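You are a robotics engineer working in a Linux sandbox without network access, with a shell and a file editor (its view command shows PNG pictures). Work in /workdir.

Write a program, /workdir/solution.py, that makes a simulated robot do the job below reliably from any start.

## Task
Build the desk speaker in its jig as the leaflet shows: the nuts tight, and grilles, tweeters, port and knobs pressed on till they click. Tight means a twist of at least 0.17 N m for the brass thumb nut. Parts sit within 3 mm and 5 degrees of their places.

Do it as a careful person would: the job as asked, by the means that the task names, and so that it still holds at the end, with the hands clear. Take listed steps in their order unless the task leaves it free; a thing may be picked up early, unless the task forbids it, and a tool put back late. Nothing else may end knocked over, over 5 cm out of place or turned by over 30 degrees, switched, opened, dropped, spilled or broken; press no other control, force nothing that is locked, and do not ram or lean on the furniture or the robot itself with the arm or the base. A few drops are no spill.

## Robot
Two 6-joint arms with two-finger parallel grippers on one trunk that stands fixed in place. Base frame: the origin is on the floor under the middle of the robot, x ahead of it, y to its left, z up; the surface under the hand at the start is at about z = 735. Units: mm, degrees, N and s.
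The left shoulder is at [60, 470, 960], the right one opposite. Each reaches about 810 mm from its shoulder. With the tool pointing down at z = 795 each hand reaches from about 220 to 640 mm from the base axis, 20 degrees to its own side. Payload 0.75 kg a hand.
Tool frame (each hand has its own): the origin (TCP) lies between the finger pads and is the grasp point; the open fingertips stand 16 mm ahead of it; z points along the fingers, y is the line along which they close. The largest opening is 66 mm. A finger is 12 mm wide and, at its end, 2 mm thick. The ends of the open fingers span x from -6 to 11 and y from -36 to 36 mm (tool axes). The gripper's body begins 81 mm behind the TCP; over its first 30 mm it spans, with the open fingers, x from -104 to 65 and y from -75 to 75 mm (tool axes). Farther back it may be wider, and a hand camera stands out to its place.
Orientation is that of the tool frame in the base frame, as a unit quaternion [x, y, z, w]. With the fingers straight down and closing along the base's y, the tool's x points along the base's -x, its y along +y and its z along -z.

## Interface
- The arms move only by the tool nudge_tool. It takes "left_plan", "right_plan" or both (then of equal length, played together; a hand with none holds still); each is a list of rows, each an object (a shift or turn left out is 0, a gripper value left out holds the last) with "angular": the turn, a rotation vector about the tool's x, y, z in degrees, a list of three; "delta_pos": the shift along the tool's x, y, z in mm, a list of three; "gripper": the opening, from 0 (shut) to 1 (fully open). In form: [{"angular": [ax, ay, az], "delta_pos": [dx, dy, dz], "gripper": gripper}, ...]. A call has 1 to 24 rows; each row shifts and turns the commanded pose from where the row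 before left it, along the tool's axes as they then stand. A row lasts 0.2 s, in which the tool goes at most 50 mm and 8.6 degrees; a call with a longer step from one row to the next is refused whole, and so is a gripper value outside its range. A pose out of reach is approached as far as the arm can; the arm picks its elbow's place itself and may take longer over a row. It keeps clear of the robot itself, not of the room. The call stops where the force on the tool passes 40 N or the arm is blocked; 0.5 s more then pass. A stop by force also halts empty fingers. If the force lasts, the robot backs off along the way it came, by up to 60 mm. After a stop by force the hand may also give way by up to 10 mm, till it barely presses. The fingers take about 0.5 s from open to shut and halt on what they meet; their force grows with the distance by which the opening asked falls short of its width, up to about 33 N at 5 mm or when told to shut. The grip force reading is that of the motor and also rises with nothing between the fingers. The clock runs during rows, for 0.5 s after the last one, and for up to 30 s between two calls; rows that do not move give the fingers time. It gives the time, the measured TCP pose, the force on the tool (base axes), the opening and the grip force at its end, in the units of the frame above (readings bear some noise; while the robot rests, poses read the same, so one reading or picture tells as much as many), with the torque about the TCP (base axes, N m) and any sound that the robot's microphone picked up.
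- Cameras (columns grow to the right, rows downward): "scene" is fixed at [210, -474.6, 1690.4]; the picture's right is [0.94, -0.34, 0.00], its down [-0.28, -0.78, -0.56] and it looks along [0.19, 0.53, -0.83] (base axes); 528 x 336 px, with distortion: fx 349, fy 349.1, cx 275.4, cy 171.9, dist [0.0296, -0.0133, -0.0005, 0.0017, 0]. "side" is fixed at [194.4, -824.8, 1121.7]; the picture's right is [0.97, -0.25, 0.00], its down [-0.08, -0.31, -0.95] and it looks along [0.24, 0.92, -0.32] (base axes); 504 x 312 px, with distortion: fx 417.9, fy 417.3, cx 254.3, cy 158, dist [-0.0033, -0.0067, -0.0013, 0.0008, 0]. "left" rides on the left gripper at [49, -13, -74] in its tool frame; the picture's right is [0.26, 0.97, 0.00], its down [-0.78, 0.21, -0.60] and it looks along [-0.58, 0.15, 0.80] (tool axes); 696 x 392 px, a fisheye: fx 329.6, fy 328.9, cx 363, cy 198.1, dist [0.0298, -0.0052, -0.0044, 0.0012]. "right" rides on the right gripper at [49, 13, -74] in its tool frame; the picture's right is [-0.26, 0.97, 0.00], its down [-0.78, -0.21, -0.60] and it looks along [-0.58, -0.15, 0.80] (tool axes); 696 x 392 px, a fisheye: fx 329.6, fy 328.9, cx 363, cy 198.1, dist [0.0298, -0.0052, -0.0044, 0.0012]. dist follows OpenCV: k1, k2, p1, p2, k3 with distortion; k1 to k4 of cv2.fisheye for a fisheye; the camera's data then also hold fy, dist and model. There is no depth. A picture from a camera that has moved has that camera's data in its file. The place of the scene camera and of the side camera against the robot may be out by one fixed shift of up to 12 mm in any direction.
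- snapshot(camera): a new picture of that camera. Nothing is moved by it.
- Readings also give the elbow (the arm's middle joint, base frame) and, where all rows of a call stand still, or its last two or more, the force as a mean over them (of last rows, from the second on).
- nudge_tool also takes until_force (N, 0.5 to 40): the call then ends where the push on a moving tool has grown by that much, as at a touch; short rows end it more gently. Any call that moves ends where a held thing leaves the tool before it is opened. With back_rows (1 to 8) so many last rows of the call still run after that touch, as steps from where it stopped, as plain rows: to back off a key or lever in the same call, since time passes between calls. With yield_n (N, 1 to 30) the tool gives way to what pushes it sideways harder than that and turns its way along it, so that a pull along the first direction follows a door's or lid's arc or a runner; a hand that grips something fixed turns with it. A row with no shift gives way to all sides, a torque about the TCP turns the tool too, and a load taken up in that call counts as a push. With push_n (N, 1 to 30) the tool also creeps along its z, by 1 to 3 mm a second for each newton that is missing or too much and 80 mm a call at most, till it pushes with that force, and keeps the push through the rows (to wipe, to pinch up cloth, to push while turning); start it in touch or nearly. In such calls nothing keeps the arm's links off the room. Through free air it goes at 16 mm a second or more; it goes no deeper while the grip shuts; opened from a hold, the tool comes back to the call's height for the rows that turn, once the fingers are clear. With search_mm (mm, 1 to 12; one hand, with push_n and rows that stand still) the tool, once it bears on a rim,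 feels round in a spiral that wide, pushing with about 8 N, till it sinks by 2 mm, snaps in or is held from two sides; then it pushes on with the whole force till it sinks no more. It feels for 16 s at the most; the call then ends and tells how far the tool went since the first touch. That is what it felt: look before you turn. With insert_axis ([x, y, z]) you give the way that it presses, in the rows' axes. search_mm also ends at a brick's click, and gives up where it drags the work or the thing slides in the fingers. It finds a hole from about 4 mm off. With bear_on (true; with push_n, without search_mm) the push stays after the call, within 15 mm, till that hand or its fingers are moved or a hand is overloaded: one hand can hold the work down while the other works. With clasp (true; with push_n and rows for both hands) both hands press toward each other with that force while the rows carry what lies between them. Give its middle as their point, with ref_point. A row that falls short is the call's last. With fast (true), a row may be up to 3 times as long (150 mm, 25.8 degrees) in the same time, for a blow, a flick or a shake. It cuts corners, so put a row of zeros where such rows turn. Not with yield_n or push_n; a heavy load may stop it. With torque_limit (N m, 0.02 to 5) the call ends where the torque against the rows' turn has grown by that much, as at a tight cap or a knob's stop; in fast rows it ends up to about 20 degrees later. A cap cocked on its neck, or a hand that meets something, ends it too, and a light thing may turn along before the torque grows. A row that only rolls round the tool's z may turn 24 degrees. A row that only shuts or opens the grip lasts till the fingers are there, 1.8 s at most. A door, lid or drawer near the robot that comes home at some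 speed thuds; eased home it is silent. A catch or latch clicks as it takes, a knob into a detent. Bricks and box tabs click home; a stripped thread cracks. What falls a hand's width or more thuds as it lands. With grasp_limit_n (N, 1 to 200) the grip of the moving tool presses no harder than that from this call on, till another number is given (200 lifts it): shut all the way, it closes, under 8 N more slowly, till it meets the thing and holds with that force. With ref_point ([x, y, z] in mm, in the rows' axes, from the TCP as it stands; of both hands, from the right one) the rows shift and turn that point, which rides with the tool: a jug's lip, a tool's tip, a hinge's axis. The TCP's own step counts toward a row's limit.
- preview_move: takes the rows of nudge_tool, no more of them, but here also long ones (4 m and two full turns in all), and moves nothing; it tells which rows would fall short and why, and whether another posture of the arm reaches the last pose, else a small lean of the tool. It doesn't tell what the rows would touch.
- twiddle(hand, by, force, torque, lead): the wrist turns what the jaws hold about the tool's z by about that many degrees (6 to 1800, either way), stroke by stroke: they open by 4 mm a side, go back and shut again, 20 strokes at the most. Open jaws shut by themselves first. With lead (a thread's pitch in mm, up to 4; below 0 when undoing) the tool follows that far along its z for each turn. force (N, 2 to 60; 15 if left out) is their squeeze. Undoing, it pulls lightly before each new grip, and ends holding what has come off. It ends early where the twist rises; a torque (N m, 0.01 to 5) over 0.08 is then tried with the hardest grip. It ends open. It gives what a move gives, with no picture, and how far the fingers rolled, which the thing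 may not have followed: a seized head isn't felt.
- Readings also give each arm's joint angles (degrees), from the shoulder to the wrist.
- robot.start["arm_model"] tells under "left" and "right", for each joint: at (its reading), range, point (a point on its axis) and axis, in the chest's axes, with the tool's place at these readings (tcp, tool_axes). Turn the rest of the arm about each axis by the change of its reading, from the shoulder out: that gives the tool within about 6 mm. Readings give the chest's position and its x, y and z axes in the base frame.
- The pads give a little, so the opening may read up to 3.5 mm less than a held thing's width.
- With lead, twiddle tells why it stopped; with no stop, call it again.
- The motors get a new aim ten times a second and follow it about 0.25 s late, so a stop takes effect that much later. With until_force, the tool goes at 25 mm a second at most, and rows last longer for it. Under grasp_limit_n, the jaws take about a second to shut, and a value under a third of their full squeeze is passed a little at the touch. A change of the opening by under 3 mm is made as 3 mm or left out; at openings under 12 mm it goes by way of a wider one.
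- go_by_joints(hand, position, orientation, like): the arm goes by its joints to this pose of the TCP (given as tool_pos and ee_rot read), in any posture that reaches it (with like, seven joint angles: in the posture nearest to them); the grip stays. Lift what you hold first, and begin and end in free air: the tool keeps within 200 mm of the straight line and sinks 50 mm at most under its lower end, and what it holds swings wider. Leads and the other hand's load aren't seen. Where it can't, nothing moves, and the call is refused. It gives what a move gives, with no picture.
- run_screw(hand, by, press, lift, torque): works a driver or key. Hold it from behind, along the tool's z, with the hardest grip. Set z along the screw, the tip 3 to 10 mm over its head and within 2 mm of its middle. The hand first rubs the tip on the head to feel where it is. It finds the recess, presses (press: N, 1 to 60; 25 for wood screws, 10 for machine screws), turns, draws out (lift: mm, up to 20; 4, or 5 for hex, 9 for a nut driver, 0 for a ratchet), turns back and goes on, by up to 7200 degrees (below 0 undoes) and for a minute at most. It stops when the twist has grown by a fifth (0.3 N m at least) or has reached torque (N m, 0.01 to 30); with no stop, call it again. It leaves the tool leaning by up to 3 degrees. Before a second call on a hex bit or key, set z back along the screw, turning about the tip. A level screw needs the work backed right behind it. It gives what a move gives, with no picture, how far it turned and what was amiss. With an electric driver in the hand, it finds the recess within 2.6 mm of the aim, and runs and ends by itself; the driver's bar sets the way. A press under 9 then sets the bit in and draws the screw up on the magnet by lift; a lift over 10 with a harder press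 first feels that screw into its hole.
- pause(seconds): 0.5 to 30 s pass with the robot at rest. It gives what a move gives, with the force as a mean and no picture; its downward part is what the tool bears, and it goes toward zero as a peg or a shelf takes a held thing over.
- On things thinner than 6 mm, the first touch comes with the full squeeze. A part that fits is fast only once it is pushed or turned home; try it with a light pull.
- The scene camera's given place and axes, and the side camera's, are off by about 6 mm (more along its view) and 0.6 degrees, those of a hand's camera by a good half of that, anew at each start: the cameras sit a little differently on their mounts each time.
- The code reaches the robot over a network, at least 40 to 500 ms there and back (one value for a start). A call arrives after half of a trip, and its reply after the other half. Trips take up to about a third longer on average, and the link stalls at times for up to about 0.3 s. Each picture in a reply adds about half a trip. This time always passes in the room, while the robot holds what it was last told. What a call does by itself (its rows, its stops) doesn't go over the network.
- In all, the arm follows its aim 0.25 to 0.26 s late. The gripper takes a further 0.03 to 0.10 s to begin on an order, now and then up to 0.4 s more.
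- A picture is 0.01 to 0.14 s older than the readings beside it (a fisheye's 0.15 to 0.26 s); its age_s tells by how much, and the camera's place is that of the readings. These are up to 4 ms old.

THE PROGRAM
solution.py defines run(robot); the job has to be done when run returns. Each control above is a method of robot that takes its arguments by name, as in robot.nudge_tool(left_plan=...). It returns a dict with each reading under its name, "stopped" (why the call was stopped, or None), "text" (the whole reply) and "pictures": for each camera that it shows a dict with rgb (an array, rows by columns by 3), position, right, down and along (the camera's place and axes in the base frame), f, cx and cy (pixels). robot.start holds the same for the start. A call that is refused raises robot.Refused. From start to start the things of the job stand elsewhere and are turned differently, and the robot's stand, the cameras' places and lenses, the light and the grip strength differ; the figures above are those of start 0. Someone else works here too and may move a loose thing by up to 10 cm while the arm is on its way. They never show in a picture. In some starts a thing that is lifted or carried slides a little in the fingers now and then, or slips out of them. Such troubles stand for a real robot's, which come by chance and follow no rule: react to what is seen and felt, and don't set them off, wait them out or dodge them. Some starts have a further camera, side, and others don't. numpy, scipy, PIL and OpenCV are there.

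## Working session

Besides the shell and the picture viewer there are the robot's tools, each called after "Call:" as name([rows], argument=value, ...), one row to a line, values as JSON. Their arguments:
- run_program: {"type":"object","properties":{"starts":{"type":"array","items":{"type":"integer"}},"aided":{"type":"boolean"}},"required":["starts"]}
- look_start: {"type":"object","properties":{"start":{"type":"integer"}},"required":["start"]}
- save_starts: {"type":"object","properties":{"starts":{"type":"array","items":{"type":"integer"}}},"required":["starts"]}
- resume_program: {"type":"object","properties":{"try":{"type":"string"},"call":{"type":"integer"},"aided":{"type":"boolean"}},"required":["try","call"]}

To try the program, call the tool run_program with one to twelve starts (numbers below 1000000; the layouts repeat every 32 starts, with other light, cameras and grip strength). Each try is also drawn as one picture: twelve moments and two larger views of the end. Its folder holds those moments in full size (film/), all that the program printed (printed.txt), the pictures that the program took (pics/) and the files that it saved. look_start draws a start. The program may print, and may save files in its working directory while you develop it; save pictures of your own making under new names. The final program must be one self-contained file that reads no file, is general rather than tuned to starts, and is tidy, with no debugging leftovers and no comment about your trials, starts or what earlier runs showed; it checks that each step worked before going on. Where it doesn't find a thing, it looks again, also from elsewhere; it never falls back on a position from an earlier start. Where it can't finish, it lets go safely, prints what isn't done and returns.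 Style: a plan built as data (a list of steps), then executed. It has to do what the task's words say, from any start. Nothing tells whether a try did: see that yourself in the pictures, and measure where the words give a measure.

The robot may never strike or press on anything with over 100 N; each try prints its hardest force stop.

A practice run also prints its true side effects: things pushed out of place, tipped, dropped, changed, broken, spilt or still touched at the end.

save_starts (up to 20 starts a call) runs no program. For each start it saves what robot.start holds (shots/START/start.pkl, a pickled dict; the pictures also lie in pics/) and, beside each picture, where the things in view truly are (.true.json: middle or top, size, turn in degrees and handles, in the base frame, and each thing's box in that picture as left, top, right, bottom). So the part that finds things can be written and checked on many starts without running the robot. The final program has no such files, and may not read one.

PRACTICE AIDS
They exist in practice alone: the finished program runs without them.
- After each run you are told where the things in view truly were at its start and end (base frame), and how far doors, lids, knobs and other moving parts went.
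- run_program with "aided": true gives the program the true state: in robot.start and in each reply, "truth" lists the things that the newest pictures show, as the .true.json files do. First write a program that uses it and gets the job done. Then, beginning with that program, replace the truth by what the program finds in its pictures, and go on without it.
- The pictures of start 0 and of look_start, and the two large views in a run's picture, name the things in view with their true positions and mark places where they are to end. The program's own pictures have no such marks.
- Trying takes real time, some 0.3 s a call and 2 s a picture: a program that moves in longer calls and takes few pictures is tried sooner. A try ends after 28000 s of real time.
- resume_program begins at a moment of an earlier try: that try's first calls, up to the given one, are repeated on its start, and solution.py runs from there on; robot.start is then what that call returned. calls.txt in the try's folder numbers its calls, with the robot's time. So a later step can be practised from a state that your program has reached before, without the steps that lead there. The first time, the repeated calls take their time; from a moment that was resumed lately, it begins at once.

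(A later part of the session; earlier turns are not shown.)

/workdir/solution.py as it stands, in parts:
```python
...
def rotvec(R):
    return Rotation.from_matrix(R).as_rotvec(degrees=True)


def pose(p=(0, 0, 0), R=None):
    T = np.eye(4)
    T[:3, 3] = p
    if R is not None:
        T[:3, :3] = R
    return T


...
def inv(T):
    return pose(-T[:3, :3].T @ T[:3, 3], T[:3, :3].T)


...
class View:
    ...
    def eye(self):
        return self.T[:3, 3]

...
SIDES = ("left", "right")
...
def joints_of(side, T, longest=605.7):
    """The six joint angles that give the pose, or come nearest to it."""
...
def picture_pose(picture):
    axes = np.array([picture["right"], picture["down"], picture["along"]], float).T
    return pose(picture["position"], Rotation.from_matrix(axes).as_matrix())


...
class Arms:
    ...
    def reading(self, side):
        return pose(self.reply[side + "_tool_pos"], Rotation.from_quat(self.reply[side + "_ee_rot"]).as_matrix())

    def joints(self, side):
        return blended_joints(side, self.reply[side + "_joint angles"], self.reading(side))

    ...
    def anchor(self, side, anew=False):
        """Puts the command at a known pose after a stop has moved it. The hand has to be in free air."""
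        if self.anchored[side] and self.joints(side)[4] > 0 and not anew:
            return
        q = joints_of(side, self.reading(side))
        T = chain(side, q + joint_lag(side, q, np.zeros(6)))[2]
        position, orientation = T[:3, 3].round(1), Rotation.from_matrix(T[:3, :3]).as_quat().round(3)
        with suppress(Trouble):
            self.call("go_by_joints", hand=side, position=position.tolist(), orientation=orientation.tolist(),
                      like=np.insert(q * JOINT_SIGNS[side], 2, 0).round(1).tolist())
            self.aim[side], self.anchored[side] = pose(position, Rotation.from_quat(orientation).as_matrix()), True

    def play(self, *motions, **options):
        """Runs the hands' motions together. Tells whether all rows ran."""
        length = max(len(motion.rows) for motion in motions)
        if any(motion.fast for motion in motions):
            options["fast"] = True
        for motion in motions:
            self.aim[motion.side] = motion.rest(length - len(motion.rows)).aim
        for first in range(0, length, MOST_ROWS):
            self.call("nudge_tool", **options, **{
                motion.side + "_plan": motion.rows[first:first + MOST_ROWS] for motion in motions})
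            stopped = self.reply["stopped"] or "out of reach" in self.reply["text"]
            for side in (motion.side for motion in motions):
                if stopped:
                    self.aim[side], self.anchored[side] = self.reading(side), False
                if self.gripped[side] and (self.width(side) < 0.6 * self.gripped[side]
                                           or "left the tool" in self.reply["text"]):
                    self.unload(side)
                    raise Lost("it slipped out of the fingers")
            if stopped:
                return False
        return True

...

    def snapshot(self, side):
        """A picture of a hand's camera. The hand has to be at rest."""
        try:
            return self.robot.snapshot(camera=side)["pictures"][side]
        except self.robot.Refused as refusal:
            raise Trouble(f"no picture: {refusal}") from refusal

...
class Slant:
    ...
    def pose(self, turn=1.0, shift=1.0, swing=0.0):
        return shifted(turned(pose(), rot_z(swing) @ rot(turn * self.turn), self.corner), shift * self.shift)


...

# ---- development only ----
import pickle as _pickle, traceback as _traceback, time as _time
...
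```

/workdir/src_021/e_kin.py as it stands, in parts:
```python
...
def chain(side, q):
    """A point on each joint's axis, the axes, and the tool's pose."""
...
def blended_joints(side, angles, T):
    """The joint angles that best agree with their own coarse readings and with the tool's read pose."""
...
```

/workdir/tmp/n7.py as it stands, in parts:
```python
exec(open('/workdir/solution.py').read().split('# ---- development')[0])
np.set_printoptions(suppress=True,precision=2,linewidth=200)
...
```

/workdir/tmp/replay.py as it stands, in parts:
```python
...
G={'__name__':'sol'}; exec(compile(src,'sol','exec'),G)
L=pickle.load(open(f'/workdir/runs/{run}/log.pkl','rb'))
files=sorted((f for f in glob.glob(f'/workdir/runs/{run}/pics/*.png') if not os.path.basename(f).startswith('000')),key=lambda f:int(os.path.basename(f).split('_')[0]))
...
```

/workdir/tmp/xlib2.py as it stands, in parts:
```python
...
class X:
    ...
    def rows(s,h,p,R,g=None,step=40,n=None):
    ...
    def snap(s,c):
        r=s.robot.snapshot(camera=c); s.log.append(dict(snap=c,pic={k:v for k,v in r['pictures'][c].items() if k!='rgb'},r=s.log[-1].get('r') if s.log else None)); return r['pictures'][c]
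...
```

```bash
cd /workdir/tmp; grep -n "def blended_joints" -A16 ../src/e_kin.py; cat > n8.py <<'EOF'
exec(open('/workdir/solution.py').read().split('# ---- development')[0])
np.set_printoptions(suppress=True,precision=2,linewidth=200)
import pickle,sys
for run in sys.argv[1:]:
  A=pickle.load(open(f'/workdir/runs/{run}/log.pkl','rb')); last=None; D=[]
  for e in A:
    if e.get('name') in('nudge_tool','go_by_joints') and 'reply' in e: last=e['reply']
    if e.get('name')=='snapshot': snap=e['reply']
    if e.get('fit')=='held':
        s=e['side']; R=pose(last[s+'_tool_pos'],Rotation.from_quat(last[s+'_ee_rot']).as_matrix()); q=blended_joints(s,last[s+'_joint angles'],R)
        a,b=chain(s,q)[2],chain(s,e['q'])[2]
        D.append(np.r_[e['call'],s=='left',(inv(a)@b)[:3,3],(inv(R)@a)[:3,3],(inv(R)@b)[:3,3],np.linalg.norm(np.subtract(snap.get(s+'_tool_pos',last[s+'_tool_pos']),last[s+'_tool_pos']))])
  D=np.array(D)
  for l in (1,0): B=D[D[:,1]==l]; print(run,'left' if l else 'right',len(B),'mean',B[:,2:].mean(0),'sd',B[:,2:5].std(0))
  if len(sys.argv)==2: print(D[(D[:,0]>430)&(D[:,0]<545)]); print(snap.keys())
EOF
python n8.py 020_start79
```

```text
60:def blended_joints(side, angles, T):
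61-    """The joint angles that best agree with their own coarse readings and with the tool's read pose."""
62-    q = np.array(angles, float)[[0, 1, 3, 4, 5, 6]] * JOINT_SIGNS[side]
63-    tool = chain(side, q)[2]
64-    weights = 1 / np.array([0.06, 0.06, 0.06, 0.06, 0.06, 0.06])
65-    J = jacobian(side, q, tool[:3, 3]) * weights[:, None]
66-    return q + np.linalg.solve(J.T @ J + np.eye(6) / 0.035 ** 2, J.T @ (twist_between(tool, T, tool[:3, 3]) * weights))
67-
68-
69-def weight_torques(side, q):
70-    """The torque (N m) of the arm's own weight about each joint."""
71-    points, axes, tool = chain(side, q)
72-    centres = np.array([(points[1] + 2 * points[2]) / 3, (points[2] + points[3]) / 2, apply(tool, (-15, 0, -115))])
73-    masses = np.array([0.8, 0.75, 0.9]) * (np.array([1, 2, 5]) >= np.arange(6)[:, None])
74-    arms = masses @ centres - masses.sum(1)[:, None] * points
75-    return 0.00981 * (arms[:, 0] * axes[:, 1] - arms[:, 1] * axes[:, 0])
76-
020_start79 left 21 mean [-0.3  -0.04  0.35  0.01  0.   -0.01 -0.29 -0.04  0.34  0.  ] sd [0.51 0.32 0.17]
020_start79 right 29 mean [ 1.36 -0.33  0.06  0.01 -0.   -0.    1.36 -0.33  0.05  0.  ] sd [0.73 0.41 0.23]
[[440.     0.     2.74   0.42  -0.09   0.     0.02   0.01   2.74   0.43  -0.09   0.  ]
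 [442.     0.     2.46   0.93   0.09  -0.01   0.06  -0.01   2.45   0.99   0.08   0.  ]
 [459.     0.     2.52   0.57  -0.07  -0.     0.01   0.01   2.51   0.57  -0.07   0.  ]
 [463.     0.     0.34  -0.38   0.44   0.01  -0.02  -0.02   0.36  -0.4    0.42   0.  ]
 [494.     0.     2.29  -0.23   0.05   0.    -0.05   0.01   2.3   -0.28   0.06   0.  ]
 [496.     0.     2.54  -0.01   0.28   0.02   0.02  -0.01   2.56   0.01   0.27   0.  ]
 [513.     0.     2.04  -0.26   0.    -0.02  -0.07   0.03   2.03  -0.33   0.03   0.  ]
 [517.     0.     0.45  -0.11   0.49   0.03  -0.02  -0.     0.48  -0.13   0.48   0.  ]
 [535.     0.     1.82  -0.49  -0.13   0.02   0.02  -0.01   1.84  -0.47  -0.14   0.  ]
 [537.     0.     2.07  -0.4   -0.08   0.04   0.     0.     2.11  -0.4   -0.08   0.  ]
 [539.     0.     1.71  -0.22  -0.27   0.01  -0.     0.     1.72  -0.23  -0.26   0.  ]]
dict_keys(['stopped', 'text', 'taken', 'truth', 'pictures'])
```

```bash
cd /workdir/tmp; grep -n "def picture_pose" -A6 ../src/*.py; cat > n9.py <<'EOF'
exec(open('/workdir/solution.py').read().split('# ---- development')[0])
np.set_printoptions(suppress=True,precision=2,linewidth=200)
import pickle,sys
A=pickle.load(open(f'/workdir/runs/020_start79/log.pkl','rb')); last=A[0]['start']; k=0
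def show(k,s,p):
    R=pose(last[s+'_tool_pos'],Rotation.from_quat(last[s+'_ee_rot']).as_matrix()); M=inv(R)@picture_pose(p)
    global M0
    if k==0: M0=M
    print(k,M[:3,3],rotvec(M[:3,:3]@M0[:3,:3].T),'q',np.array(last[s+'_joint angles']),p.get('age_s'))
print(A[0]['start']['pictures']['right'])
show(0,'right',last['pictures']['right'])
for e in A:
    if 'name' not in e: continue
    k+=1
    if e['name']!='snapshot' and 'reply' in e: last=e['reply']
    elif 'right' in e['reply']['pictures'] and (k<25 or 425<k<470 or 600<k<640): show(k,'right',e['reply']['pictures']['right'])
    if k==442: print(e['reply']['text'],e['reply']['pictures'])
EOF
python n9.py
```

```text
../src/e_kin.py:78:def picture_pose(picture):
../src/e_kin.py-79-    axes = np.array([picture["right"], picture["down"], picture["along"]], float).T
../src/e_kin.py-80-    return pose(picture["position"], Rotation.from_matrix(axes).as_matrix())
../src/e_kin.py-81-
../src/e_kin.py-82-
../src/e_kin.py-83-class Calibration:
../src/e_kin.py-84-    """A Kalman filter over each arm's joint offsets, its sag, its camera's turn, and the cabinet's place."""
{'position': array([ 267.3, -147.1, 1107.6]), 'right': array([ 0.25,  0.97, -0.01]), 'down': array([ 0.78, -0.2 ,  0.59]), 'along': array([ 0.57, -0.16, -0.81]), 'f': 329.6, 'cx': 363.0, 'cy': 198.1, 'fy': 328.9, 'dist': array([ 0.03, -0.01, -0.  ,  0.  ]), 'model': 'fisheye', 'age_s': 0.179}
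0 [ 47.44  12.35 -73.86] [0. 0. 0.] q [50.6  8.7  0.  84.1  0.2 88.1 50.3] 0.179
5 [ 47.74  12.51 -73.93] [-0.    0.05  0.  ] q [28.2  4.7  0.  90.2  6.6 97.2 28. ] 0.161
8 [ 47.67  12.32 -74.25] [-0.04 -0.06 -0.04] q [ 47.4  30.8   0.   51.3  11.  107.3  49.9] 0.18
12 [ 47.45  12.16 -74.09] [-0.08  0.01  0.01] q [-1.5 -3.5  0.  99.8 -0.5 97.2 -1.6] 0.157
18 [ 48.94  11.7  -73.9 ] [ 0.03  0.04 -0.04] q [ 36.3  50.    0.   25.    0.3 105.2 -43.7] 0.181
431 [ 47.83  12.38 -73.77] [ 0.   -0.06 -0.09] q [57.2 41.3  0.  74.  -2.6 60.6 59.4] 0.174
433 [ 47.65  12.19 -73.57] [-0.02 -0.06 -0.03] q [55.7 48.2  0.  70.6 -3.4 57.1 58.5] 0.155
440 [ 50.    12.93 -74.04] [ 0.14  0.15 -0.03] q [  44.7   51.3    0.    46.4   12.8   84.3 -107.4] 0.169
442 [ 49.7   13.47 -73.88] [0.1  0.14 0.01] q [  44.4   52.5    0.    47.4   13.    82.2 -108.4] 0.177
taken {'right': {'position': array([480.6, -89.2, 909.5]), 'right': array([-0.69, -0.72,  0.03]), 'down': array([-0.45,  0.46,  0.76]), 'along': array([-0.56,  0.52, -0.65]), 'f': 329.6, 'cx': 363.0, 'cy': 198.1, 'fy': 328.9, 'dist': array([ 0.03, -0.01, -0.  ,  0.  ]), 'model': 'fisheye', 'age_s': 0.177}}
459 [ 49.66  13.08 -74.1 ] [ 0.12  0.23 -0.  ] q [  44.6   51.     0.    49.    11.8   82.8 -108.2] 0.157
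463 [ 47.91  11.92 -73.37] [ 0.   -0.08 -0.03] q [55.6 47.2  0.  70.5 -3.1 58.2 58.1] 0.151
608 [ 47.92  14.06 -73.55] [0.   0.11 0.07] q [ 32.8  18.2   0.  121.8 -12.6  60.  148.2] 0.177
610 [ 48.4   13.78 -73.57] [-0.07  0.08  0.02] q [ 28.3  21.3   0.  128.5 -16.8  49.7 149.2] 0.173
617 [ 48.98  12.01 -74.15] [ 0.12  0.04 -0.07] q [ 34.3  56.3   0.   39.   25.3  71.  -61.4] 0.182
619 [ 49.39  11.76 -74.03] [ 0.03 -0.   -0.05] q [ 34.2  56.5   0.   41.8  26.   68.7 -62.6] 0.163
631 [ 48.99  11.78 -74.28] [ 0.01  0.05 -0.04] q [ 34.3  56.5   0.   43.9  25.9  66.5 -62.9] 0.181
```

```bash
cd /workdir/tmp; grep -n "def find_mount" -A22 ../src/*.py | cut -d- -f3- ; grep -n "given\|picture_pose\|\.snapshot(\|\.look(" ../src/*.py | cut -c1-170; cat > n10.py <<'EOF'
exec(open('/workdir/solution.py').read().split('# ---- development')[0])
np.set_printoptions(suppress=True,precision=2,linewidth=200)
import pickle,sys,glob
for f in sorted(glob.glob('/workdir/runs/020_start*/log.pkl')):
  A=pickle.load(open(f,'rb'))
  for s in SIDES:
    last=A[0]['start']; rows=[(last,last['pictures'][s])]
    for e in A:
        if 'reply' not in e: continue
        if e['name']!='snapshot': last=e['reply']
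        elif s in e['reply']['pictures']: rows.append((last,e['reply']['pictures'][s]))
    X=[];Y=[];W=[]
    for l,p in rows:
        R=chain(s,blended_joints(s,l[s+'_joint angles'],pose(l[s+'_tool_pos'],Rotation.from_quat(l[s+'_ee_rot']).as_matrix())))[2]
        X.append(np.c_[R[:3,:3],np.eye(3)]); Y.append(p['position']-R[:3,3]); W.append(picture_pose(p)[:3,:3]@picture_pose(rows[0][1])[:3,:3].T@chain(s,joints_of(s,pose(rows[0][0][s+'_tool_pos'],Rotation.from_quat(rows[0][0][s+'_ee_rot']).as_matrix())))[2][:3,:3]@R[:3,:3].T)
    X=np.vstack(X);Y=np.concatenate(Y); c=np.linalg.lstsq(X,Y,rcond=None)[0]; r=(Y-X@c).reshape(-1,3); n=np.linalg.norm(r,axis=1)
    a=np.array([np.linalg.norm(rotvec(w)) for w in W])
    print(f[18:25],s[0],len(rows),'M',c[:3],'d',c[3:],'res med %.2f p95 %.2f max %.2f'%(np.median(n),np.percentile(n,95),n.max()),'rot med %.2f max %.2f'%(np.median(a),a.max()))
EOF
python n10.py
```

```text
../src/e_kin.py:156:def find_mount(pictures, given):
    """The camera's true pose in tool axes, from where the open fingers stay dark in its pictures."""
    view = View(dict(pictures[0], rgb=np.max([picture["rgb"] for picture in pictures], 0)), given)
    fingers, best = FingerOutline(FULL_OPENING), Fit(pose())
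    for start in sorted(product(range(-12, 13, 3), repeat=3), key=np.linalg.norm)[:400]:
        fit = view.fit(fingers, pose(start), [3.5, 3.5, 3.5, 0.25, 0.25, 0.25], view.eye, (), (12, 8, 5, 3, 2), pose())
        best = max(best, fit, key=lambda fit: fit.share)
        if best.share > 0.97:
            break
    trace("mount", best.share, twist_between(given, inv(best.T) @ given, TIP))
    return inv(best.T) @ given
../src/e_kin.py:78:def picture_pose(picture):
../src/e_kin.py:156:def find_mount(pictures, given):
../src/e_kin.py:158:    view = View(dict(pictures[0], rgb=np.max([picture["rgb"] for picture in pictures], 0)), given)
../src/e_kin.py:165:    trace("mount", best.share, twist_between(given, inv(best.T) @ given, TIP))
../src/e_kin.py:166:    return inv(best.T) @ given
../src/g_arms.py:143:        self.given = {side: inv(self.reading(side)) @ picture_pose(robot.start["pictures"][side]) for side in SIDES}
../src/g_arms.py:259:            return self.robot.snapshot(camera=side)["pictures"][side]
../src/g_arms.py:264:        return HandView(self.calibration, side, picture or self.snapshot(side), self.given[side], self.width(side))
../src/g_arms.py:270:    def __init__(self, calibration, side, picture, given, width):
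../src/g_arms.py:271:        self.side, self.q = side, joints_of(side, picture_pose(picture) @ inv(given))
../src/j_move.py:20:    """A leeway that is given in a pose's axes, as a covariance in the base's."""
../src/j_move.py:103:        return self.arms.look(hold.side)
../src/j_move.py:109:        return self.arms.look(side)
../src/j_move.py:120:                pictures[side].append(arms.snapshot(side))
../src/j_move.py:122:            self.calibration.mount[side] = find_mount([arms.robot.start["pictures"][side], *pictures[side]], arms.given[side])
../src/j_move.py:123:        views = [arms.look(side, picture) for side in SIDES for picture in pictures[side]]
../src/j_move.py:138:        view = self.arms.look(side)
../src/k_hand.py:91:            found = not (kind.round or kind.tilt) or self.sight(arms.look(side), part, 10, 2.0)
../src/k_hand.py:175:            view = self.arms.look(self.hold.side)
../src/l_work.py:35:        self.see_held(self.arms.look(self.hold.side), part)
../src/l_work.py:49:        self.see_held(arms.look(side), part)
../src/l_work.py:91:        host = self.see_host(self.arms.look(hold.side))
../src/l_work.py:118:        self.see_swing(self.arms.look(self.hold.side), part, target @ inv(step.seat))
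../src/l_work.py:215:        self.see_held(arms.look(side), part)
../src/l_work.py:263:        seen = self.see_seated(self.arms.look(self.hold.side), part, seat)
../src/l_work.py:323:        host, self.hold = self.see_host(self.arms.look(hold.side), part), hold
../src/l_work.py:341:        self.see_held(self.arms.look(self.hold.side), part)
start66 l 88 M [ 48.61 -12.88 -73.83] d [-0.63  0.54  0.79] res med 0.23 p95 0.42 max 0.59 rot med 0.08 max 0.12
start66 r 68 M [ 48.63  12.91 -73.8 ] d [-0.81 -0.81 -0.02] res med 0.25 p95 0.45 max 0.79 rot med 0.09 max 0.32
start70 l 114 M [ 48.64 -12.89 -73.95] d [-0.86  0.43  0.87] res med 0.22 p95 0.41 max 0.47 rot med 0.12 max 0.21
start70 r 107 M [ 48.6   12.88 -74.02] d [-0.75 -1.17 -0.28] res med 0.23 p95 0.38 max 0.46 rot med 0.09 max 0.20
start72 l 65 M [ 48.62 -12.9  -73.91] d [0.33 0.78 0.74] res med 0.23 p95 0.39 max 0.48 rot med 0.09 max 0.23
start72 r 86 M [ 48.6   12.9  -73.84] d [-1.06  0.5  -0.07] res med 0.21 p95 0.41 max 0.46 rot med 0.13 max 0.24
start74 l 96 M [ 48.62 -12.91 -73.97] d [ 0.6  -0.33  0.53] res med 0.22 p95 0.37 max 0.45 rot med 0.10 max 0.23
start74 r 70 M [ 48.59  12.89 -74.02] d [ 0.52  0.75 -0.22] res med 0.21 p95 0.41 max 0.52 rot med 0.09 max 0.19
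start75 l 80 M [ 48.63 -12.89 -73.82] d [ 0.41 -0.75  0.84] res med 0.22 p95 0.40 max 0.57 rot med 0.16 max 0.31
start75 r 62 M [ 48.63  12.91 -73.73] d [1.09 0.45 0.04] res med 0.22 p95 0.37 max 0.49 rot med 0.11 max 0.28
start76 l 84 M [ 48.6  -12.93 -74.04] d [-0.63  0.59  0.56] res med 0.22 p95 0.44 max 0.48 rot med 0.09 max 0.20
start76 r 75 M [ 48.61  12.9  -73.93] d [-0.8  -0.8  -0.14] res med 0.20 p95 0.42 max 0.52 rot med 0.09 max 0.18
start78 l 88 M [ 48.62 -12.88 -73.94] d [-0.8   0.19  0.69] res med 0.21 p95 0.44 max 0.46 rot med 0.11 max 0.22
start78 r 61 M [ 48.61  12.85 -73.92] d [-0.39 -1.02 -0.12] res med 0.26 p95 0.41 max 0.51 rot med 0.12 max 0.19
start79 l 75 M [ 48.6  -12.89 -74.01] d [-0.41 -0.69  0.58] res med 0.26 p95 0.50 max 0.80 rot med 0.15 max 0.24
start79 r 80 M [ 48.62  12.91 -73.73] d [ 0.92 -0.64  0.02] res med 0.23 p95 0.48 max 0.53 rot med 0.11 max 0.20
start81 l 73 M [ 48.63 -12.86 -73.99] d [-0.26 -0.78  0.58] res med 0.20 p95 0.37 max 0.52 rot med 0.10 max 0.20
start81 r 80 M [ 48.57  12.9  -73.97] d [ 1.   -0.42 -0.19] res med 0.19 p95 0.31 max 0.47 rot med 0.12 max 0.24
start82 l 61 M [ 48.63 -12.87 -73.83] d [-0.04  0.63  0.66] res med 0.25 p95 0.38 max 0.97 rot med 0.10 max 0.26
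start82 r 69 M [ 48.58  12.87 -74.  ] d [-0.97 -0.   -0.22] res med 0.22 p95 0.39 max 0.72 rot med 0.11 max 0.17
start85 l 64 M [ 48.59 -12.83 -73.97] d [ 0.54 -0.56  0.58] res med 0.23 p95 0.39 max 0.59 rot med 0.15 max 0.24
start85 r 127 M [ 48.61  12.9  -73.97] d [ 0.71  0.72 -0.15] res med 0.23 p95 0.43 max 0.60 rot med 0.15 max 0.25
start88 l 88 M [ 48.64 -12.86 -73.94] d [-0.32 -0.78  0.7 ] res med 0.23 p95 0.37 max 0.42 rot med 0.07 max 0.21
start88 r 111 M [ 48.62  12.92 -73.82] d [ 1.05 -0.54 -0.08] res med 0.25 p95 0.44 max 0.59 rot med 0.11 max 0.17
```

```bash
cd /workdir; wc -l src/*; cat src/g_arms.py
```

```text
   107 src/a_base.py
   198 src/b_shape.py
   165 src/c_view.py
   225 src/d_models.py
   166 src/e_kin.py
   115 src/f_find.py
   279 src/g_arms.py
   243 src/h_bench.py
   206 src/i_plan.py
   101 src/i_sweep.py
   251 src/j_move.py
   238 src/k_hand.py
   427 src/l_work.py
    44 src/m_run.py
  2765 total

# ---------------------------------------------------------------------------------------------
# Moving the soft arms
# ---------------------------------------------------------------------------------------------

JOINT_STIFFNESS = np.array([0.75, 4.6, 4.0, 0.18, 0.7, 0.18])  # N m a degree
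TRAVEL, GENTLE, CREEP = 32.0, 12.0, 3.5  # millimetres a row
TURN_SPEED = 6.5  # degrees a row
MOST_ROLL, LEAST_BEND, MOST_SPIN = 125.0, 22.0, 165.0  # of the wrist's three joints
MOST_ROWS = 24
NO_FORCE = np.zeros(3)


class Trouble(Exception):
    """Something did not go as planned."""


class Lost(Trouble):
    """A part is not where it was thought to be."""


def joint_lag(side, q, heading):
    """How far each joint's command has to lead it while it moves in its heading."""
    weight = weight_torques(side, q)
    sag = np.array([0, -0.14, 0, 0, 0, 0]) - weight * (0, 0.126, 0.125, 0.3, 0.2, 0)
    return sag + heading * np.array([0.15, 0.18 + 0.083 * weight[1], 0.36, 0.15, 0.17, 0.14])


def lead_for(side, q, force, point):
    """How far each joint's command has to lead it for a point of the hand to press with that force."""
    J = jacobian(side, q, apply(chain(side, q)[2], point))
    return np.degrees(J[:3].T @ force) / 1000 / JOINT_STIFFNESS


def yaw_and_tilt(T):
    R = T[:3, :3] @ FINGERS_DOWN
    return yaw_of(R), rotvec(rot_z(-yaw_of(R)) @ R)


def within_reach(side, T, longest):
    """The pose, drawn level toward the shoulder till the arm reaches it."""
    w = wrist_of(T) - SHOULDER[side]
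    excess = np.hypot(w[0], w[1]) - np.sqrt(max(longest ** 2 - w[2] ** 2, 1))
    return shifted(T, -max(excess, 0) * unit(w * (1, 1, 0)))


def strain(side, path):
    """By how many degrees a path takes the wrist nearer to its limits than it is at the ends."""
    roll, bend, spin = np.array([joints_of(side, path(s))[3:] for s in np.linspace(0, 1, 17)]).T
    excess = np.array([np.abs(roll) - MOST_ROLL, LEAST_BEND - bend, np.abs(np.unwrap(spin, period=360)) - MOST_SPIN])
    return np.maximum(excess.max(1) - np.maximum(excess[:, [0, -1]].max(1), 0), 0).sum() + 360 * (excess[2, -1] > 20)


def straight(side, A, B, longest):
    """The path from A to B. The hand turns the way round that its wrist allows, if need be pointing down meanwhile."""
    (yaw_a, tilt_a), (yaw_b, tilt_b) = yaw_and_tilt(A), yaw_and_tilt(B)

    def path(turn, righting):
        def at(s):
            tilt = (tilt_a + s * (tilt_b - tilt_a)) * (1 - righting * np.sin(np.pi * s))
            R = rot_z(yaw_a + s * turn) @ rot(tilt) @ FINGERS_DOWN
            return within_reach(side, pose(A[:3, 3] + s * (B[:3, 3] - A[:3, 3]), R), longest)
        return at

    short = wrap(yaw_b - yaw_a)
    paths = [path(turn, righting) for turn in (short, short - np.copysign(360, short)) for righting in (0, 0.5, 1)]
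    return paths[0] if strain(side, paths[0]) < 1 else min(paths, key=lambda at: round(strain(side, at)))


def paced(path, speed, turn_speed=TURN_SPEED):
    """Poses along a path, one for each row, in runs that start and end softly."""
    marks = np.linspace(0, 1, 21)
    poses = [path(s) for s in marks]
    steps = [twist_between(A, B, A[:3, 3]) for A, B in zip(poses, poses[1:])]
    effort = np.cumsum([0] + [max(np.linalg.norm(step[:3]) / speed, np.linalg.norm(step[3:]) / turn_speed, 1e-6)
                              for step in steps])
    runs = int(np.ceil(effort[-1] / 18))
    count = int(np.ceil(effort[-1] / runs + 1.6))
    ramp = np.minimum(np.arange(count), np.arange(count)[::-1]) + 1
    share = np.cumsum(np.minimum(ramp / 3, 1))
    return [[path(s) for s in np.interp((run + share / share[-1]) / runs * effort[-1], effort, marks)]
            for run in range(runs)]


class Motion:
    """The rows of one hand's move. Each joint's command leads it by its friction, its sag and the force to be borne."""

    def __init__(self, arms, side, fast=False):
        self.arms, self.side, self.fast, self.rows = arms, side, fast, []
        self.aim, self.reached, self.heading = arms.aim[side], arms.joints(side), np.zeros(6)

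    def to(self, T, force=NO_FORCE, point=TIP):
        """Takes the tool to a true pose, where a point of the hand presses with a force."""
        side, (weight, middle) = self.side, self.arms.load[self.side]
        q = self.arms.calibration.joints(side, T)
        push = lead_for(side, q, force, point)
        moving = np.abs(q - self.reached) > 0.025
        self.heading = np.where(moving, np.sign(q - self.reached), np.where(np.abs(push) > 0.4, np.sign(push), self.heading))
        self.reached = np.where(moving, q, self.reached)
        return self.command(q + joint_lag(side, q, self.heading) + lead_for(side, q, weight * UP, middle) + push)

    def command(self, q):
        goal = chain(self.side, q)[2]
        step = twist_between(self.aim, goal, self.aim[:3, 3])
        count = int(max(np.linalg.norm(step[:3]) / 49, np.linalg.norm(step[3:]) / 8.5) / (3 if self.fast else 1)) + 1
        for left in range(count, 0, -1):
            step = inv(self.aim) @ goal
            shift, turn = np.round(step[:3, 3] / left, 1), np.round(rotvec(step[:3, :3]) / left, 2)
            self.rows.append({"delta_pos": shift.tolist(), "angular": turn.tolist()})
            self.aim = self.aim @ pose(shift, rot(turn))
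        return self

    def onward(self, poses):
        """Goes on the way that the tool came, with the lead that the command now has."""
        lead = joints_of(self.side, self.aim) - self.reached
        for T in poses:
            self.command(self.arms.calibration.joints(self.side, T) + lead)
        return self

    def through(self, poses, force=NO_FORCE, point=TIP):
        for T in poses:
            self.to(T, force, point)
        return self

    def grip(self, opening, wait=True):
        """Sets the opening, in a row of its own or along with the first one."""
        if wait:
            self.rows.append({})
        self.rows[-1 if wait else 0]["gripper"] = float(np.clip(opening / FULL_OPENING, 0, 1))
        return self

    def rest(self, count):
        self.rows += [{} for _ in range(count)]
        return self


class Arms:
    """Keeps the arms' readings and commands, and takes the hands to true poses."""

    def __init__(self, robot):
        self.robot, self.reply = robot, robot.start
        self.calibration = Calibration()
        self.given = {side: inv(self.reading(side)) @ picture_pose(robot.start["pictures"][side]) for side in SIDES}
        self.aim = {side: self.reading(side) for side in SIDES}
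        self.anchored = dict.fromkeys(SIDES, False)
        self.load = dict.fromkeys(SIDES, (0.0, TIP))
        self.gripped = dict.fromkeys(SIDES)
        self.snaps = 0

    def reading(self, side):
        return pose(self.reply[side + "_tool_pos"], Rotation.from_quat(self.reply[side + "_ee_rot"]).as_matrix())

    def joints(self, side):
        return blended_joints(side, self.reply[side + "_joint angles"], self.reading(side))

    def tool(self, side):
        return self.calibration.tool(side, self.joints(side))

    def width(self, side):
        return float(self.reply[side + "_width"])

    def twist(self, side):
        """The clockwise torque about the upright that the last joint is bearing."""
        along = self.reading(side)[:3, 2]
        return float(np.dot(self.reply[side + "_torque"], along) / along[2])

    def call(self, control, **arguments):
        try:
            self.reply = getattr(self.robot, control)(**arguments)
        except self.robot.Refused as refusal:
            raise Trouble(f"{control} was refused: {refusal}") from refusal
        self.snaps += "snap" in self.reply["text"] or "click" in self.reply["text"]

    def anchor(self, side, anew=False):
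        """Puts the command at a known pose after a stop has moved it. The hand has to be in free air."""
        if self.anchored[side] and self.joints(side)[4] > 0 and not anew:
            return
        q = joints_of(side, self.reading(side))
        T = chain(side, q + joint_lag(side, q, np.zeros(6)))[2]
        position, orientation = T[:3, 3].round(1), Rotation.from_matrix(T[:3, :3]).as_quat().round(3)
        with suppress(Trouble):
            self.call("go_by_joints", hand=side, position=position.tolist(), orientation=orientation.tolist(),
                      like=np.insert(q * JOINT_SIGNS[side], 2, 0).round(1).tolist())
            self.aim[side], self.anchored[side] = pose(position, Rotation.from_quat(orientation).as_matrix()), True

    def play(self, *motions, **options):
        """Runs the hands' motions together. Tells whether all rows ran."""
        length = max(len(motion.rows) for motion in motions)
        if any(motion.fast for motion in motions):
            options["fast"] = True
        for motion in motions:
            self.aim[motion.side] = motion.rest(length - len(motion.rows)).aim
        for first in range(0, length, MOST_ROWS):
            self.call("nudge_tool", **options, **{
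                motion.side + "_plan": motion.rows[first:first + MOST_ROWS] for motion in motions})
            stopped = self.reply["stopped"] or "out of reach" in self.reply["text"]
            for side in (motion.side for motion in motions):
                if stopped:
                    self.aim[side], self.anchored[side] = self.reading(side), False
                if self.gripped[side] and (self.width(side) < 0.6 * self.gripped[side]
                                           or "left the tool" in self.reply["text"]):
                    self.unload(side)
                    raise Lost("it slipped out of the fingers")
            if stopped:
                return False
        return True

    def squeeze(self, side, force):
        self.play(Motion(self, side).grip(0), grasp_limit_n=force)

    def unload(self, side):
        self.load[side], self.gripped[side] = (0.0, TIP), None

    def path(self, side, A, B):
        return straight(side, A, B, self.calibration.longest(side))

    def follow(self, side, path, speed, opening=None, rest=0, force=NO_FORCE, point=TIP):
        runs = paced(path, speed)
        for run in runs:
            motion = Motion(self, side).through(run, force, point).rest(rest if run is runs[-1] else 0)
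            if not self.play(motion if opening is None else motion.grip(opening, wait=False)):
                return False
        return True

    def go(self, side, T, speed=TRAVEL, **options):
        """Moves a hand straight to a true pose. Tells whether nothing stopped it."""
        return self.follow(side, self.path(side, self.tool(side), T), speed, **options)

    def go_both(self, goals, rest=0):
        self.play(*[Motion(self, side).through(sum(paced(self.path(side, self.tool(side), goal), TRAVEL), [])).rest(rest)
                    for side, goal in goals.items()])

    def rise(self, side, height, speed=GENTLE, **options):
        return self.go(side, lifted(self.tool(side), height), speed, **options)

    def press(self, side, forces, point, slide=np.zeros(3)):
        """Bears down at a point of the hand, harder by stages till something snaps. Tells whether it did.

        slide: how far the hand is moved along during a stage."""
        snaps, last = self.snaps, 2.0
        for force in forces:
            here, motion = self.tool(side), Motion(self, side)
            for share in np.linspace(0, 1, int((force - last) / 2.5 + np.linalg.norm(slide) / 2) + 2)[1:]:
                motion.to(shifted(here, share * slide), -(last + share * (force - last)) * UP, point)
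            ran, last = self.play(motion.rest(2)), force
            trace("press", force, twist_between(here, self.tool(side), apply(here, point)), self.reply[side + "_force"])
            if self.snaps > snaps or not ran:
                break
        if ran:
            here, motion = self.tool(side), Motion(self, side)
            for force in np.linspace(last, 0, int(last / 5) + 2)[1:]:
                motion.to(here, -force * UP, point)
            self.play(motion.rest(1))
        return self.snaps > snaps

    def snapshot(self, side):
        """A picture of a hand's camera. The hand has to be at rest."""
        try:
            return self.robot.snapshot(camera=side)["pictures"][side]
        except self.robot.Refused as refusal:
            raise Trouble(f"no picture: {refusal}") from refusal

    def look(self, side, picture=None):
        return HandView(self.calibration, side, picture or self.snapshot(side), self.given[side], self.width(side))


class HandView(View):
    """A picture with the joint readings that it was taken at, and with the fingers masked."""

    def __init__(self, calibration, side, picture, given, width):
        self.side, self.q = side, joints_of(side, picture_pose(picture) @ inv(given))
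        super().__init__(picture, calibration.camera(side, self.q))
        self.tool = calibration.tool(side, self.q)
        for corners in finger_pieces(width):
            self.hide(apply(self.tool, corners))
        self.gains = white_balance(self)

    def recalibrate(self, calibration):
        self.T, self.tool = calibration.camera(self.side, self.q), calibration.tool(self.side, self.q)
```

```bash
cd /workdir; cat src/e_kin.py; cat src/a_base.py
```

```text
# ---------------------------------------------------------------------------------------------
# The arms' geometry, and what the cameras teach about where the hands truly are
# ---------------------------------------------------------------------------------------------

SIDES = ("left", "right")
SHOULDER = {"left": np.array([60.0, 470.0, 960.0]), "right": np.array([60.0, -470.0, 960.0])}
UPPER_ARM, FOREARM, HAND = np.array([59.55, 0.0, 300.0]), 300.0, 199.7
LONGEST_STRETCH, STRAIGHTEST_ELBOW, LOWEST_SHOULDER = 603.5, 26.0, 68.6
JOINT_SIGNS = {"left": np.array([-1, 1, 1, -1, 1, -1]), "right": np.ones(6)}
FINGERS_DOWN = np.diag([-1.0, 1.0, -1.0])


def pointing(yaw=0.0, pitch=0.0):
    """Fingers down, pitched away from the camera's side."""
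    return rot_z(yaw) @ rot_y(-pitch) @ FINGERS_DOWN


def chain(side, q):
    """A point on each joint's axis, the axes, and the tool's pose."""
    waist = rot_z(q[0])
    upper = waist @ rot_y(q[1])
    fore = upper @ rot_y(q[2])
    rolled = fore @ rot_z(q[3])
    bent = rolled @ rot_y(q[4])
    elbow = SHOULDER[side] + upper @ UPPER_ARM
    wrist = elbow + FOREARM * fore[:, 2]
    points = np.array([SHOULDER[side], SHOULDER[side], elbow, wrist, wrist, wrist])
    axes = np.array([UP, waist[:, 1], waist[:, 1], fore[:, 2], rolled[:, 1], bent[:, 2]])
    return points, axes, pose(wrist + HAND * bent[:, 2], bent @ rot_z(q[5]))


def wrist_of(T):
    return T[:3, 3] - HAND * T[:3, 2]


def stretch(side, T):
    return float(np.linalg.norm(wrist_of(T) - SHOULDER[side]))


def joints_of(side, T, longest=605.7):
    """The six joint angles that give the pose, or come nearest to it."""
    w = wrist_of(T) - SHOULDER[side]
    upper, crook = np.linalg.norm(UPPER_ARM), np.arctan2(UPPER_ARM[0], UPPER_ARM[2])
    cosine = (min(w @ w, longest ** 2) - upper ** 2 - FOREARM ** 2) / (2 * upper * FOREARM)
    bend = np.arccos(np.clip(cosine, -1, 1))
    lift = np.arctan2(np.hypot(w[0], w[1]), w[2]) - np.arctan2(FOREARM * np.sin(bend), upper + FOREARM * cosine)
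    arm = np.degrees([np.arctan2(w[1], w[0]), lift - crook, bend + crook])
    M = (rot_z(arm[0]) @ rot_y(arm[1] + arm[2])).T @ T[:3, :3]
    hand = np.arctan2(M[1, 2], M[0, 2]), np.arccos(np.clip(M[2, 2], -1, 1)), np.arctan2(M[2, 1], -M[2, 0])
    return np.r_[arm, np.degrees(hand)]


def jacobian(side, q, point):
    """How a point of the hand shifts (mm) and turns (degrees) for a degree of each joint."""
    points, axes, _ = chain(side, q)
    return np.vstack([np.radians(np.cross(axes, point - points)).T, axes.T])


def blended_joints(side, angles, T):
    """The joint angles that best agree with their own coarse readings and with the tool's read pose."""
    q = np.array(angles, float)[[0, 1, 3, 4, 5, 6]] * JOINT_SIGNS[side]
    tool = chain(side, q)[2]
    weights = 1 / np.array([0.06, 0.06, 0.06, 0.06, 0.06, 0.06])
    J = jacobian(side, q, tool[:3, 3]) * weights[:, None]
    return q + np.linalg.solve(J.T @ J + np.eye(6) / 0.035 ** 2, J.T @ (twist_between(tool, T, tool[:3, 3]) * weights))


def weight_torques(side, q):
    """The torque (N m) of the arm's own weight about each joint."""
    points, axes, tool = chain(side, q)
    centres = np.array([(points[1] + 2 * points[2]) / 3, (points[2] + points[3]) / 2, apply(tool, (-15, 0, -115))])
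    masses = np.array([0.8, 0.75, 0.9]) * (np.array([1, 2, 5]) >= np.arange(6)[:, None])
    arms = masses @ centres - masses.sum(1)[:, None] * points
    return 0.00981 * (arms[:, 0] * axes[:, 1] - arms[:, 1] * axes[:, 0])


def picture_pose(picture):
    axes = np.array([picture["right"], picture["down"], picture["along"]], float).T
    return pose(picture["position"], Rotation.from_matrix(axes).as_matrix())


class Calibration:
    """A Kalman filter over each arm's joint offsets, its sag, its camera's turn, and the cabinet's place."""

    ARM_GUESS = [0, 0, 0, 0, 0, 0, 0, 0, -0.3, 0, -0.15, 0]
    ARM_DOUBT = [2.0, 1.5, 2.0, 2.0, 2.0, 2.0, 0.12, 0.2, 0.5, 0.3, 0.3, 0.3]
    MISFIT = np.diag(np.square([0.7, 0.7, 0.7, 0.15, 0.15, 0.15]))
    USUAL_TORQUES = np.array([7.5, 3.5, 0.15])

    def __init__(self):
        self.x = np.r_[self.ARM_GUESS * 2, 0.0, 0.0, 0.0]
        self.P = np.diag(np.square(self.ARM_DOUBT * 2 + [30.0, 30.0, 5.0]))
        self.mount = {}

    def _own(self, side, x=None):
        return (self.x if x is None else x)[12 * SIDES.index(side):][:12]

    def _errors(self, side, q, x=None):
        own = self._own(side, x)
        errors = own[:6].copy()
        errors[[1, 2, 4]] += own[6:9] * (weight_torques(side, q)[[1, 2, 4]] - self.USUAL_TORQUES)
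        return errors

    def tool(self, side, q, x=None):
        """The true pose of the tool when the joints read q."""
        return chain(side, q + self._errors(side, q, x))[2]

    def camera(self, side, q, x=None):
        return self.tool(side, q, x) @ turned(self.mount[side], rot(self._own(side, x)[9:]), TIP)

    def joints(self, side, T):
        """What the joints read when the tool is truly at T."""
        true = joints_of(side, T, LONGEST_STRETCH)
        return true - self._errors(side, true - self._errors(side, true))

    def longest(self, side):
        """How far the wrist truly is from the shoulder at the straightest that the elbow goes."""
        return stretch(side, chain(side, np.array([0, 0, STRAIGHTEST_ELBOW + self._own(side)[2], 0, 0, 0]))[2])

    def lowest(self, side):
        """How far the shoulder truly goes down, in degrees."""
        return LOWEST_SHOULDER + self._own(side)[1]

    def cabinet(self, x=None):
        x = self.x if x is None else x
        return upright(x[24], x[25], CABINET_FOOT, x[26])

    def _sighting(self, side, q, x, seen):
        camera = self.camera(side, q, x)
        return twist_between(self.cabinet(x), camera @ seen, camera[:3, 3])

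    def _slopes(self, side, q, x, seen):
        now = self._sighting(side, q, x, seen)
        H = np.zeros((6, 27))
        for i in [*range(12 * SIDES.index(side), 12 * SIDES.index(side) + 12), 24, 25, 26]:
            H[:, i] = (self._sighting(side, q, x + 0.01 * np.eye(27)[i], seen) - now) * 100
        return now, H

    def doubt(self, side, q):
        """The covariance of where the cabinet shows, as a twist about the camera."""
        H = self._slopes(side, q, self.x, inv(self.camera(side, q)) @ self.cabinet())[1]
        return H @ self.P @ H.T + self.MISFIT

    def learn(self, side, q, seen, information):
        """Takes in a sighting: the cabinet's pose in the camera's axes."""
        noise = np.linalg.inv(information + 1e-3 * np.eye(6)) + self.MISFIT
        x = self.x
        for _ in range(3):
            miss, H = self._slopes(side, q, x, seen)
            gain = self.P @ H.T @ np.linalg.inv(H @ self.P @ H.T + noise)
            x = self.x + gain @ (H @ (x - self.x) - miss)
        self.x, self.P = x, self.P - gain @ H @ self.P


def find_mount(pictures, given):
    """The camera's true pose in tool axes, from where the open fingers stay dark in its pictures."""
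    view = View(dict(pictures[0], rgb=np.max([picture["rgb"] for picture in pictures], 0)), given)
    fingers, best = FingerOutline(FULL_OPENING), Fit(pose())
    for start in sorted(product(range(-12, 13, 3), repeat=3), key=np.linalg.norm)[:400]:
        fit = view.fit(fingers, pose(start), [3.5, 3.5, 3.5, 0.25, 0.25, 0.25], view.eye, (), (12, 8, 5, 3, 2), pose())
        best = max(best, fit, key=lambda fit: fit.share)
        if best.share > 0.97:
            break
    trace("mount", best.share, twist_between(given, inv(best.T) @ given, TIP))
    return inv(best.T) @ given
from contextlib import suppress
from functools import cache, cached_property
from itertools import product

import cv2
import numpy as np
from scipy.spatial.transform import Rotation

cv2.setNumThreads(1)

# ---------------------------------------------------------------------------------------------
# Poses: 4 x 4 matrices, millimetres and degrees
# ---------------------------------------------------------------------------------------------

UP = np.array([0.0, 0.0, 1.0])
TABLE = 735.0


def rot_y(angle):
    c, s = np.cos(np.radians(angle)), np.sin(np.radians(angle))
    return np.array([[c, 0, s], [0, 1, 0], [-s, 0, c]])


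def rot_z(angle):
    c, s = np.cos(np.radians(angle)), np.sin(np.radians(angle))
    return np.array([[c, -s, 0], [s, c, 0], [0, 0, 1]])


def rot(vector):
    return cv2.Rodrigues(np.radians(np.asarray(vector, float)))[0]


def rotvec(R):
    return Rotation.from_matrix(R).as_rotvec(degrees=True)


def pose(p=(0, 0, 0), R=None):
    T = np.eye(4)
    T[:3, 3] = p
    if R is not None:
        T[:3, :3] = R
    return T


def upright(x, y, z, yaw=0.0):
    return pose((x, y, z), rot_z(yaw))


def inv(T):
    return pose(-T[:3, :3].T @ T[:3, 3], T[:3, :3].T)


def apply(T, points):
    return np.asarray(points, float) @ T[:3, :3].T + T[:3, 3]


def shifted(T, by):
    return pose(T[:3, 3] + by, T[:3, :3])


def lifted(T, height):
    return shifted(T, height * UP)


def turned(T, R, pivot):
    return pose(pivot + R @ (T[:3, 3] - pivot), R @ T[:3, :3])


def twisted(T, twist, pivot):
    """T turned by twist[3:] about the pivot, then shifted by twist[:3]."""
    return shifted(turned(T, rot(twist[3:]), pivot), twist[:3])


def twist_between(A, B, pivot):
    """The twist about the pivot that takes A to B."""
    D = B @ inv(A)
    return np.r_[apply(D, pivot) - pivot, rotvec(D[:3, :3])]


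def yaw_of(T):
    return np.degrees(np.arctan2(T[1, 0] - T[0, 1], T[0, 0] + T[1, 1]))


def levelled(T):
    return upright(*T[:3, 3], yaw_of(T))


def tilt_of(T):
    return np.degrees(np.arccos(np.clip(T[2, 2], -1, 1)))


def wrap(angle, period=360.0):
    return (angle + period / 2) % period - period / 2


def unit(v):
    return v / np.maximum(np.linalg.norm(v, axis=-1, keepdims=True), 1e-12)


def angle_between(A, B):
    return float(np.linalg.norm(rotvec(A[:3, :3] @ B[:3, :3].T)))


def distance(A, B):
    """The level distance between two poses."""
    return float(np.linalg.norm(A[:2, 3] - B[:2, 3]))
```

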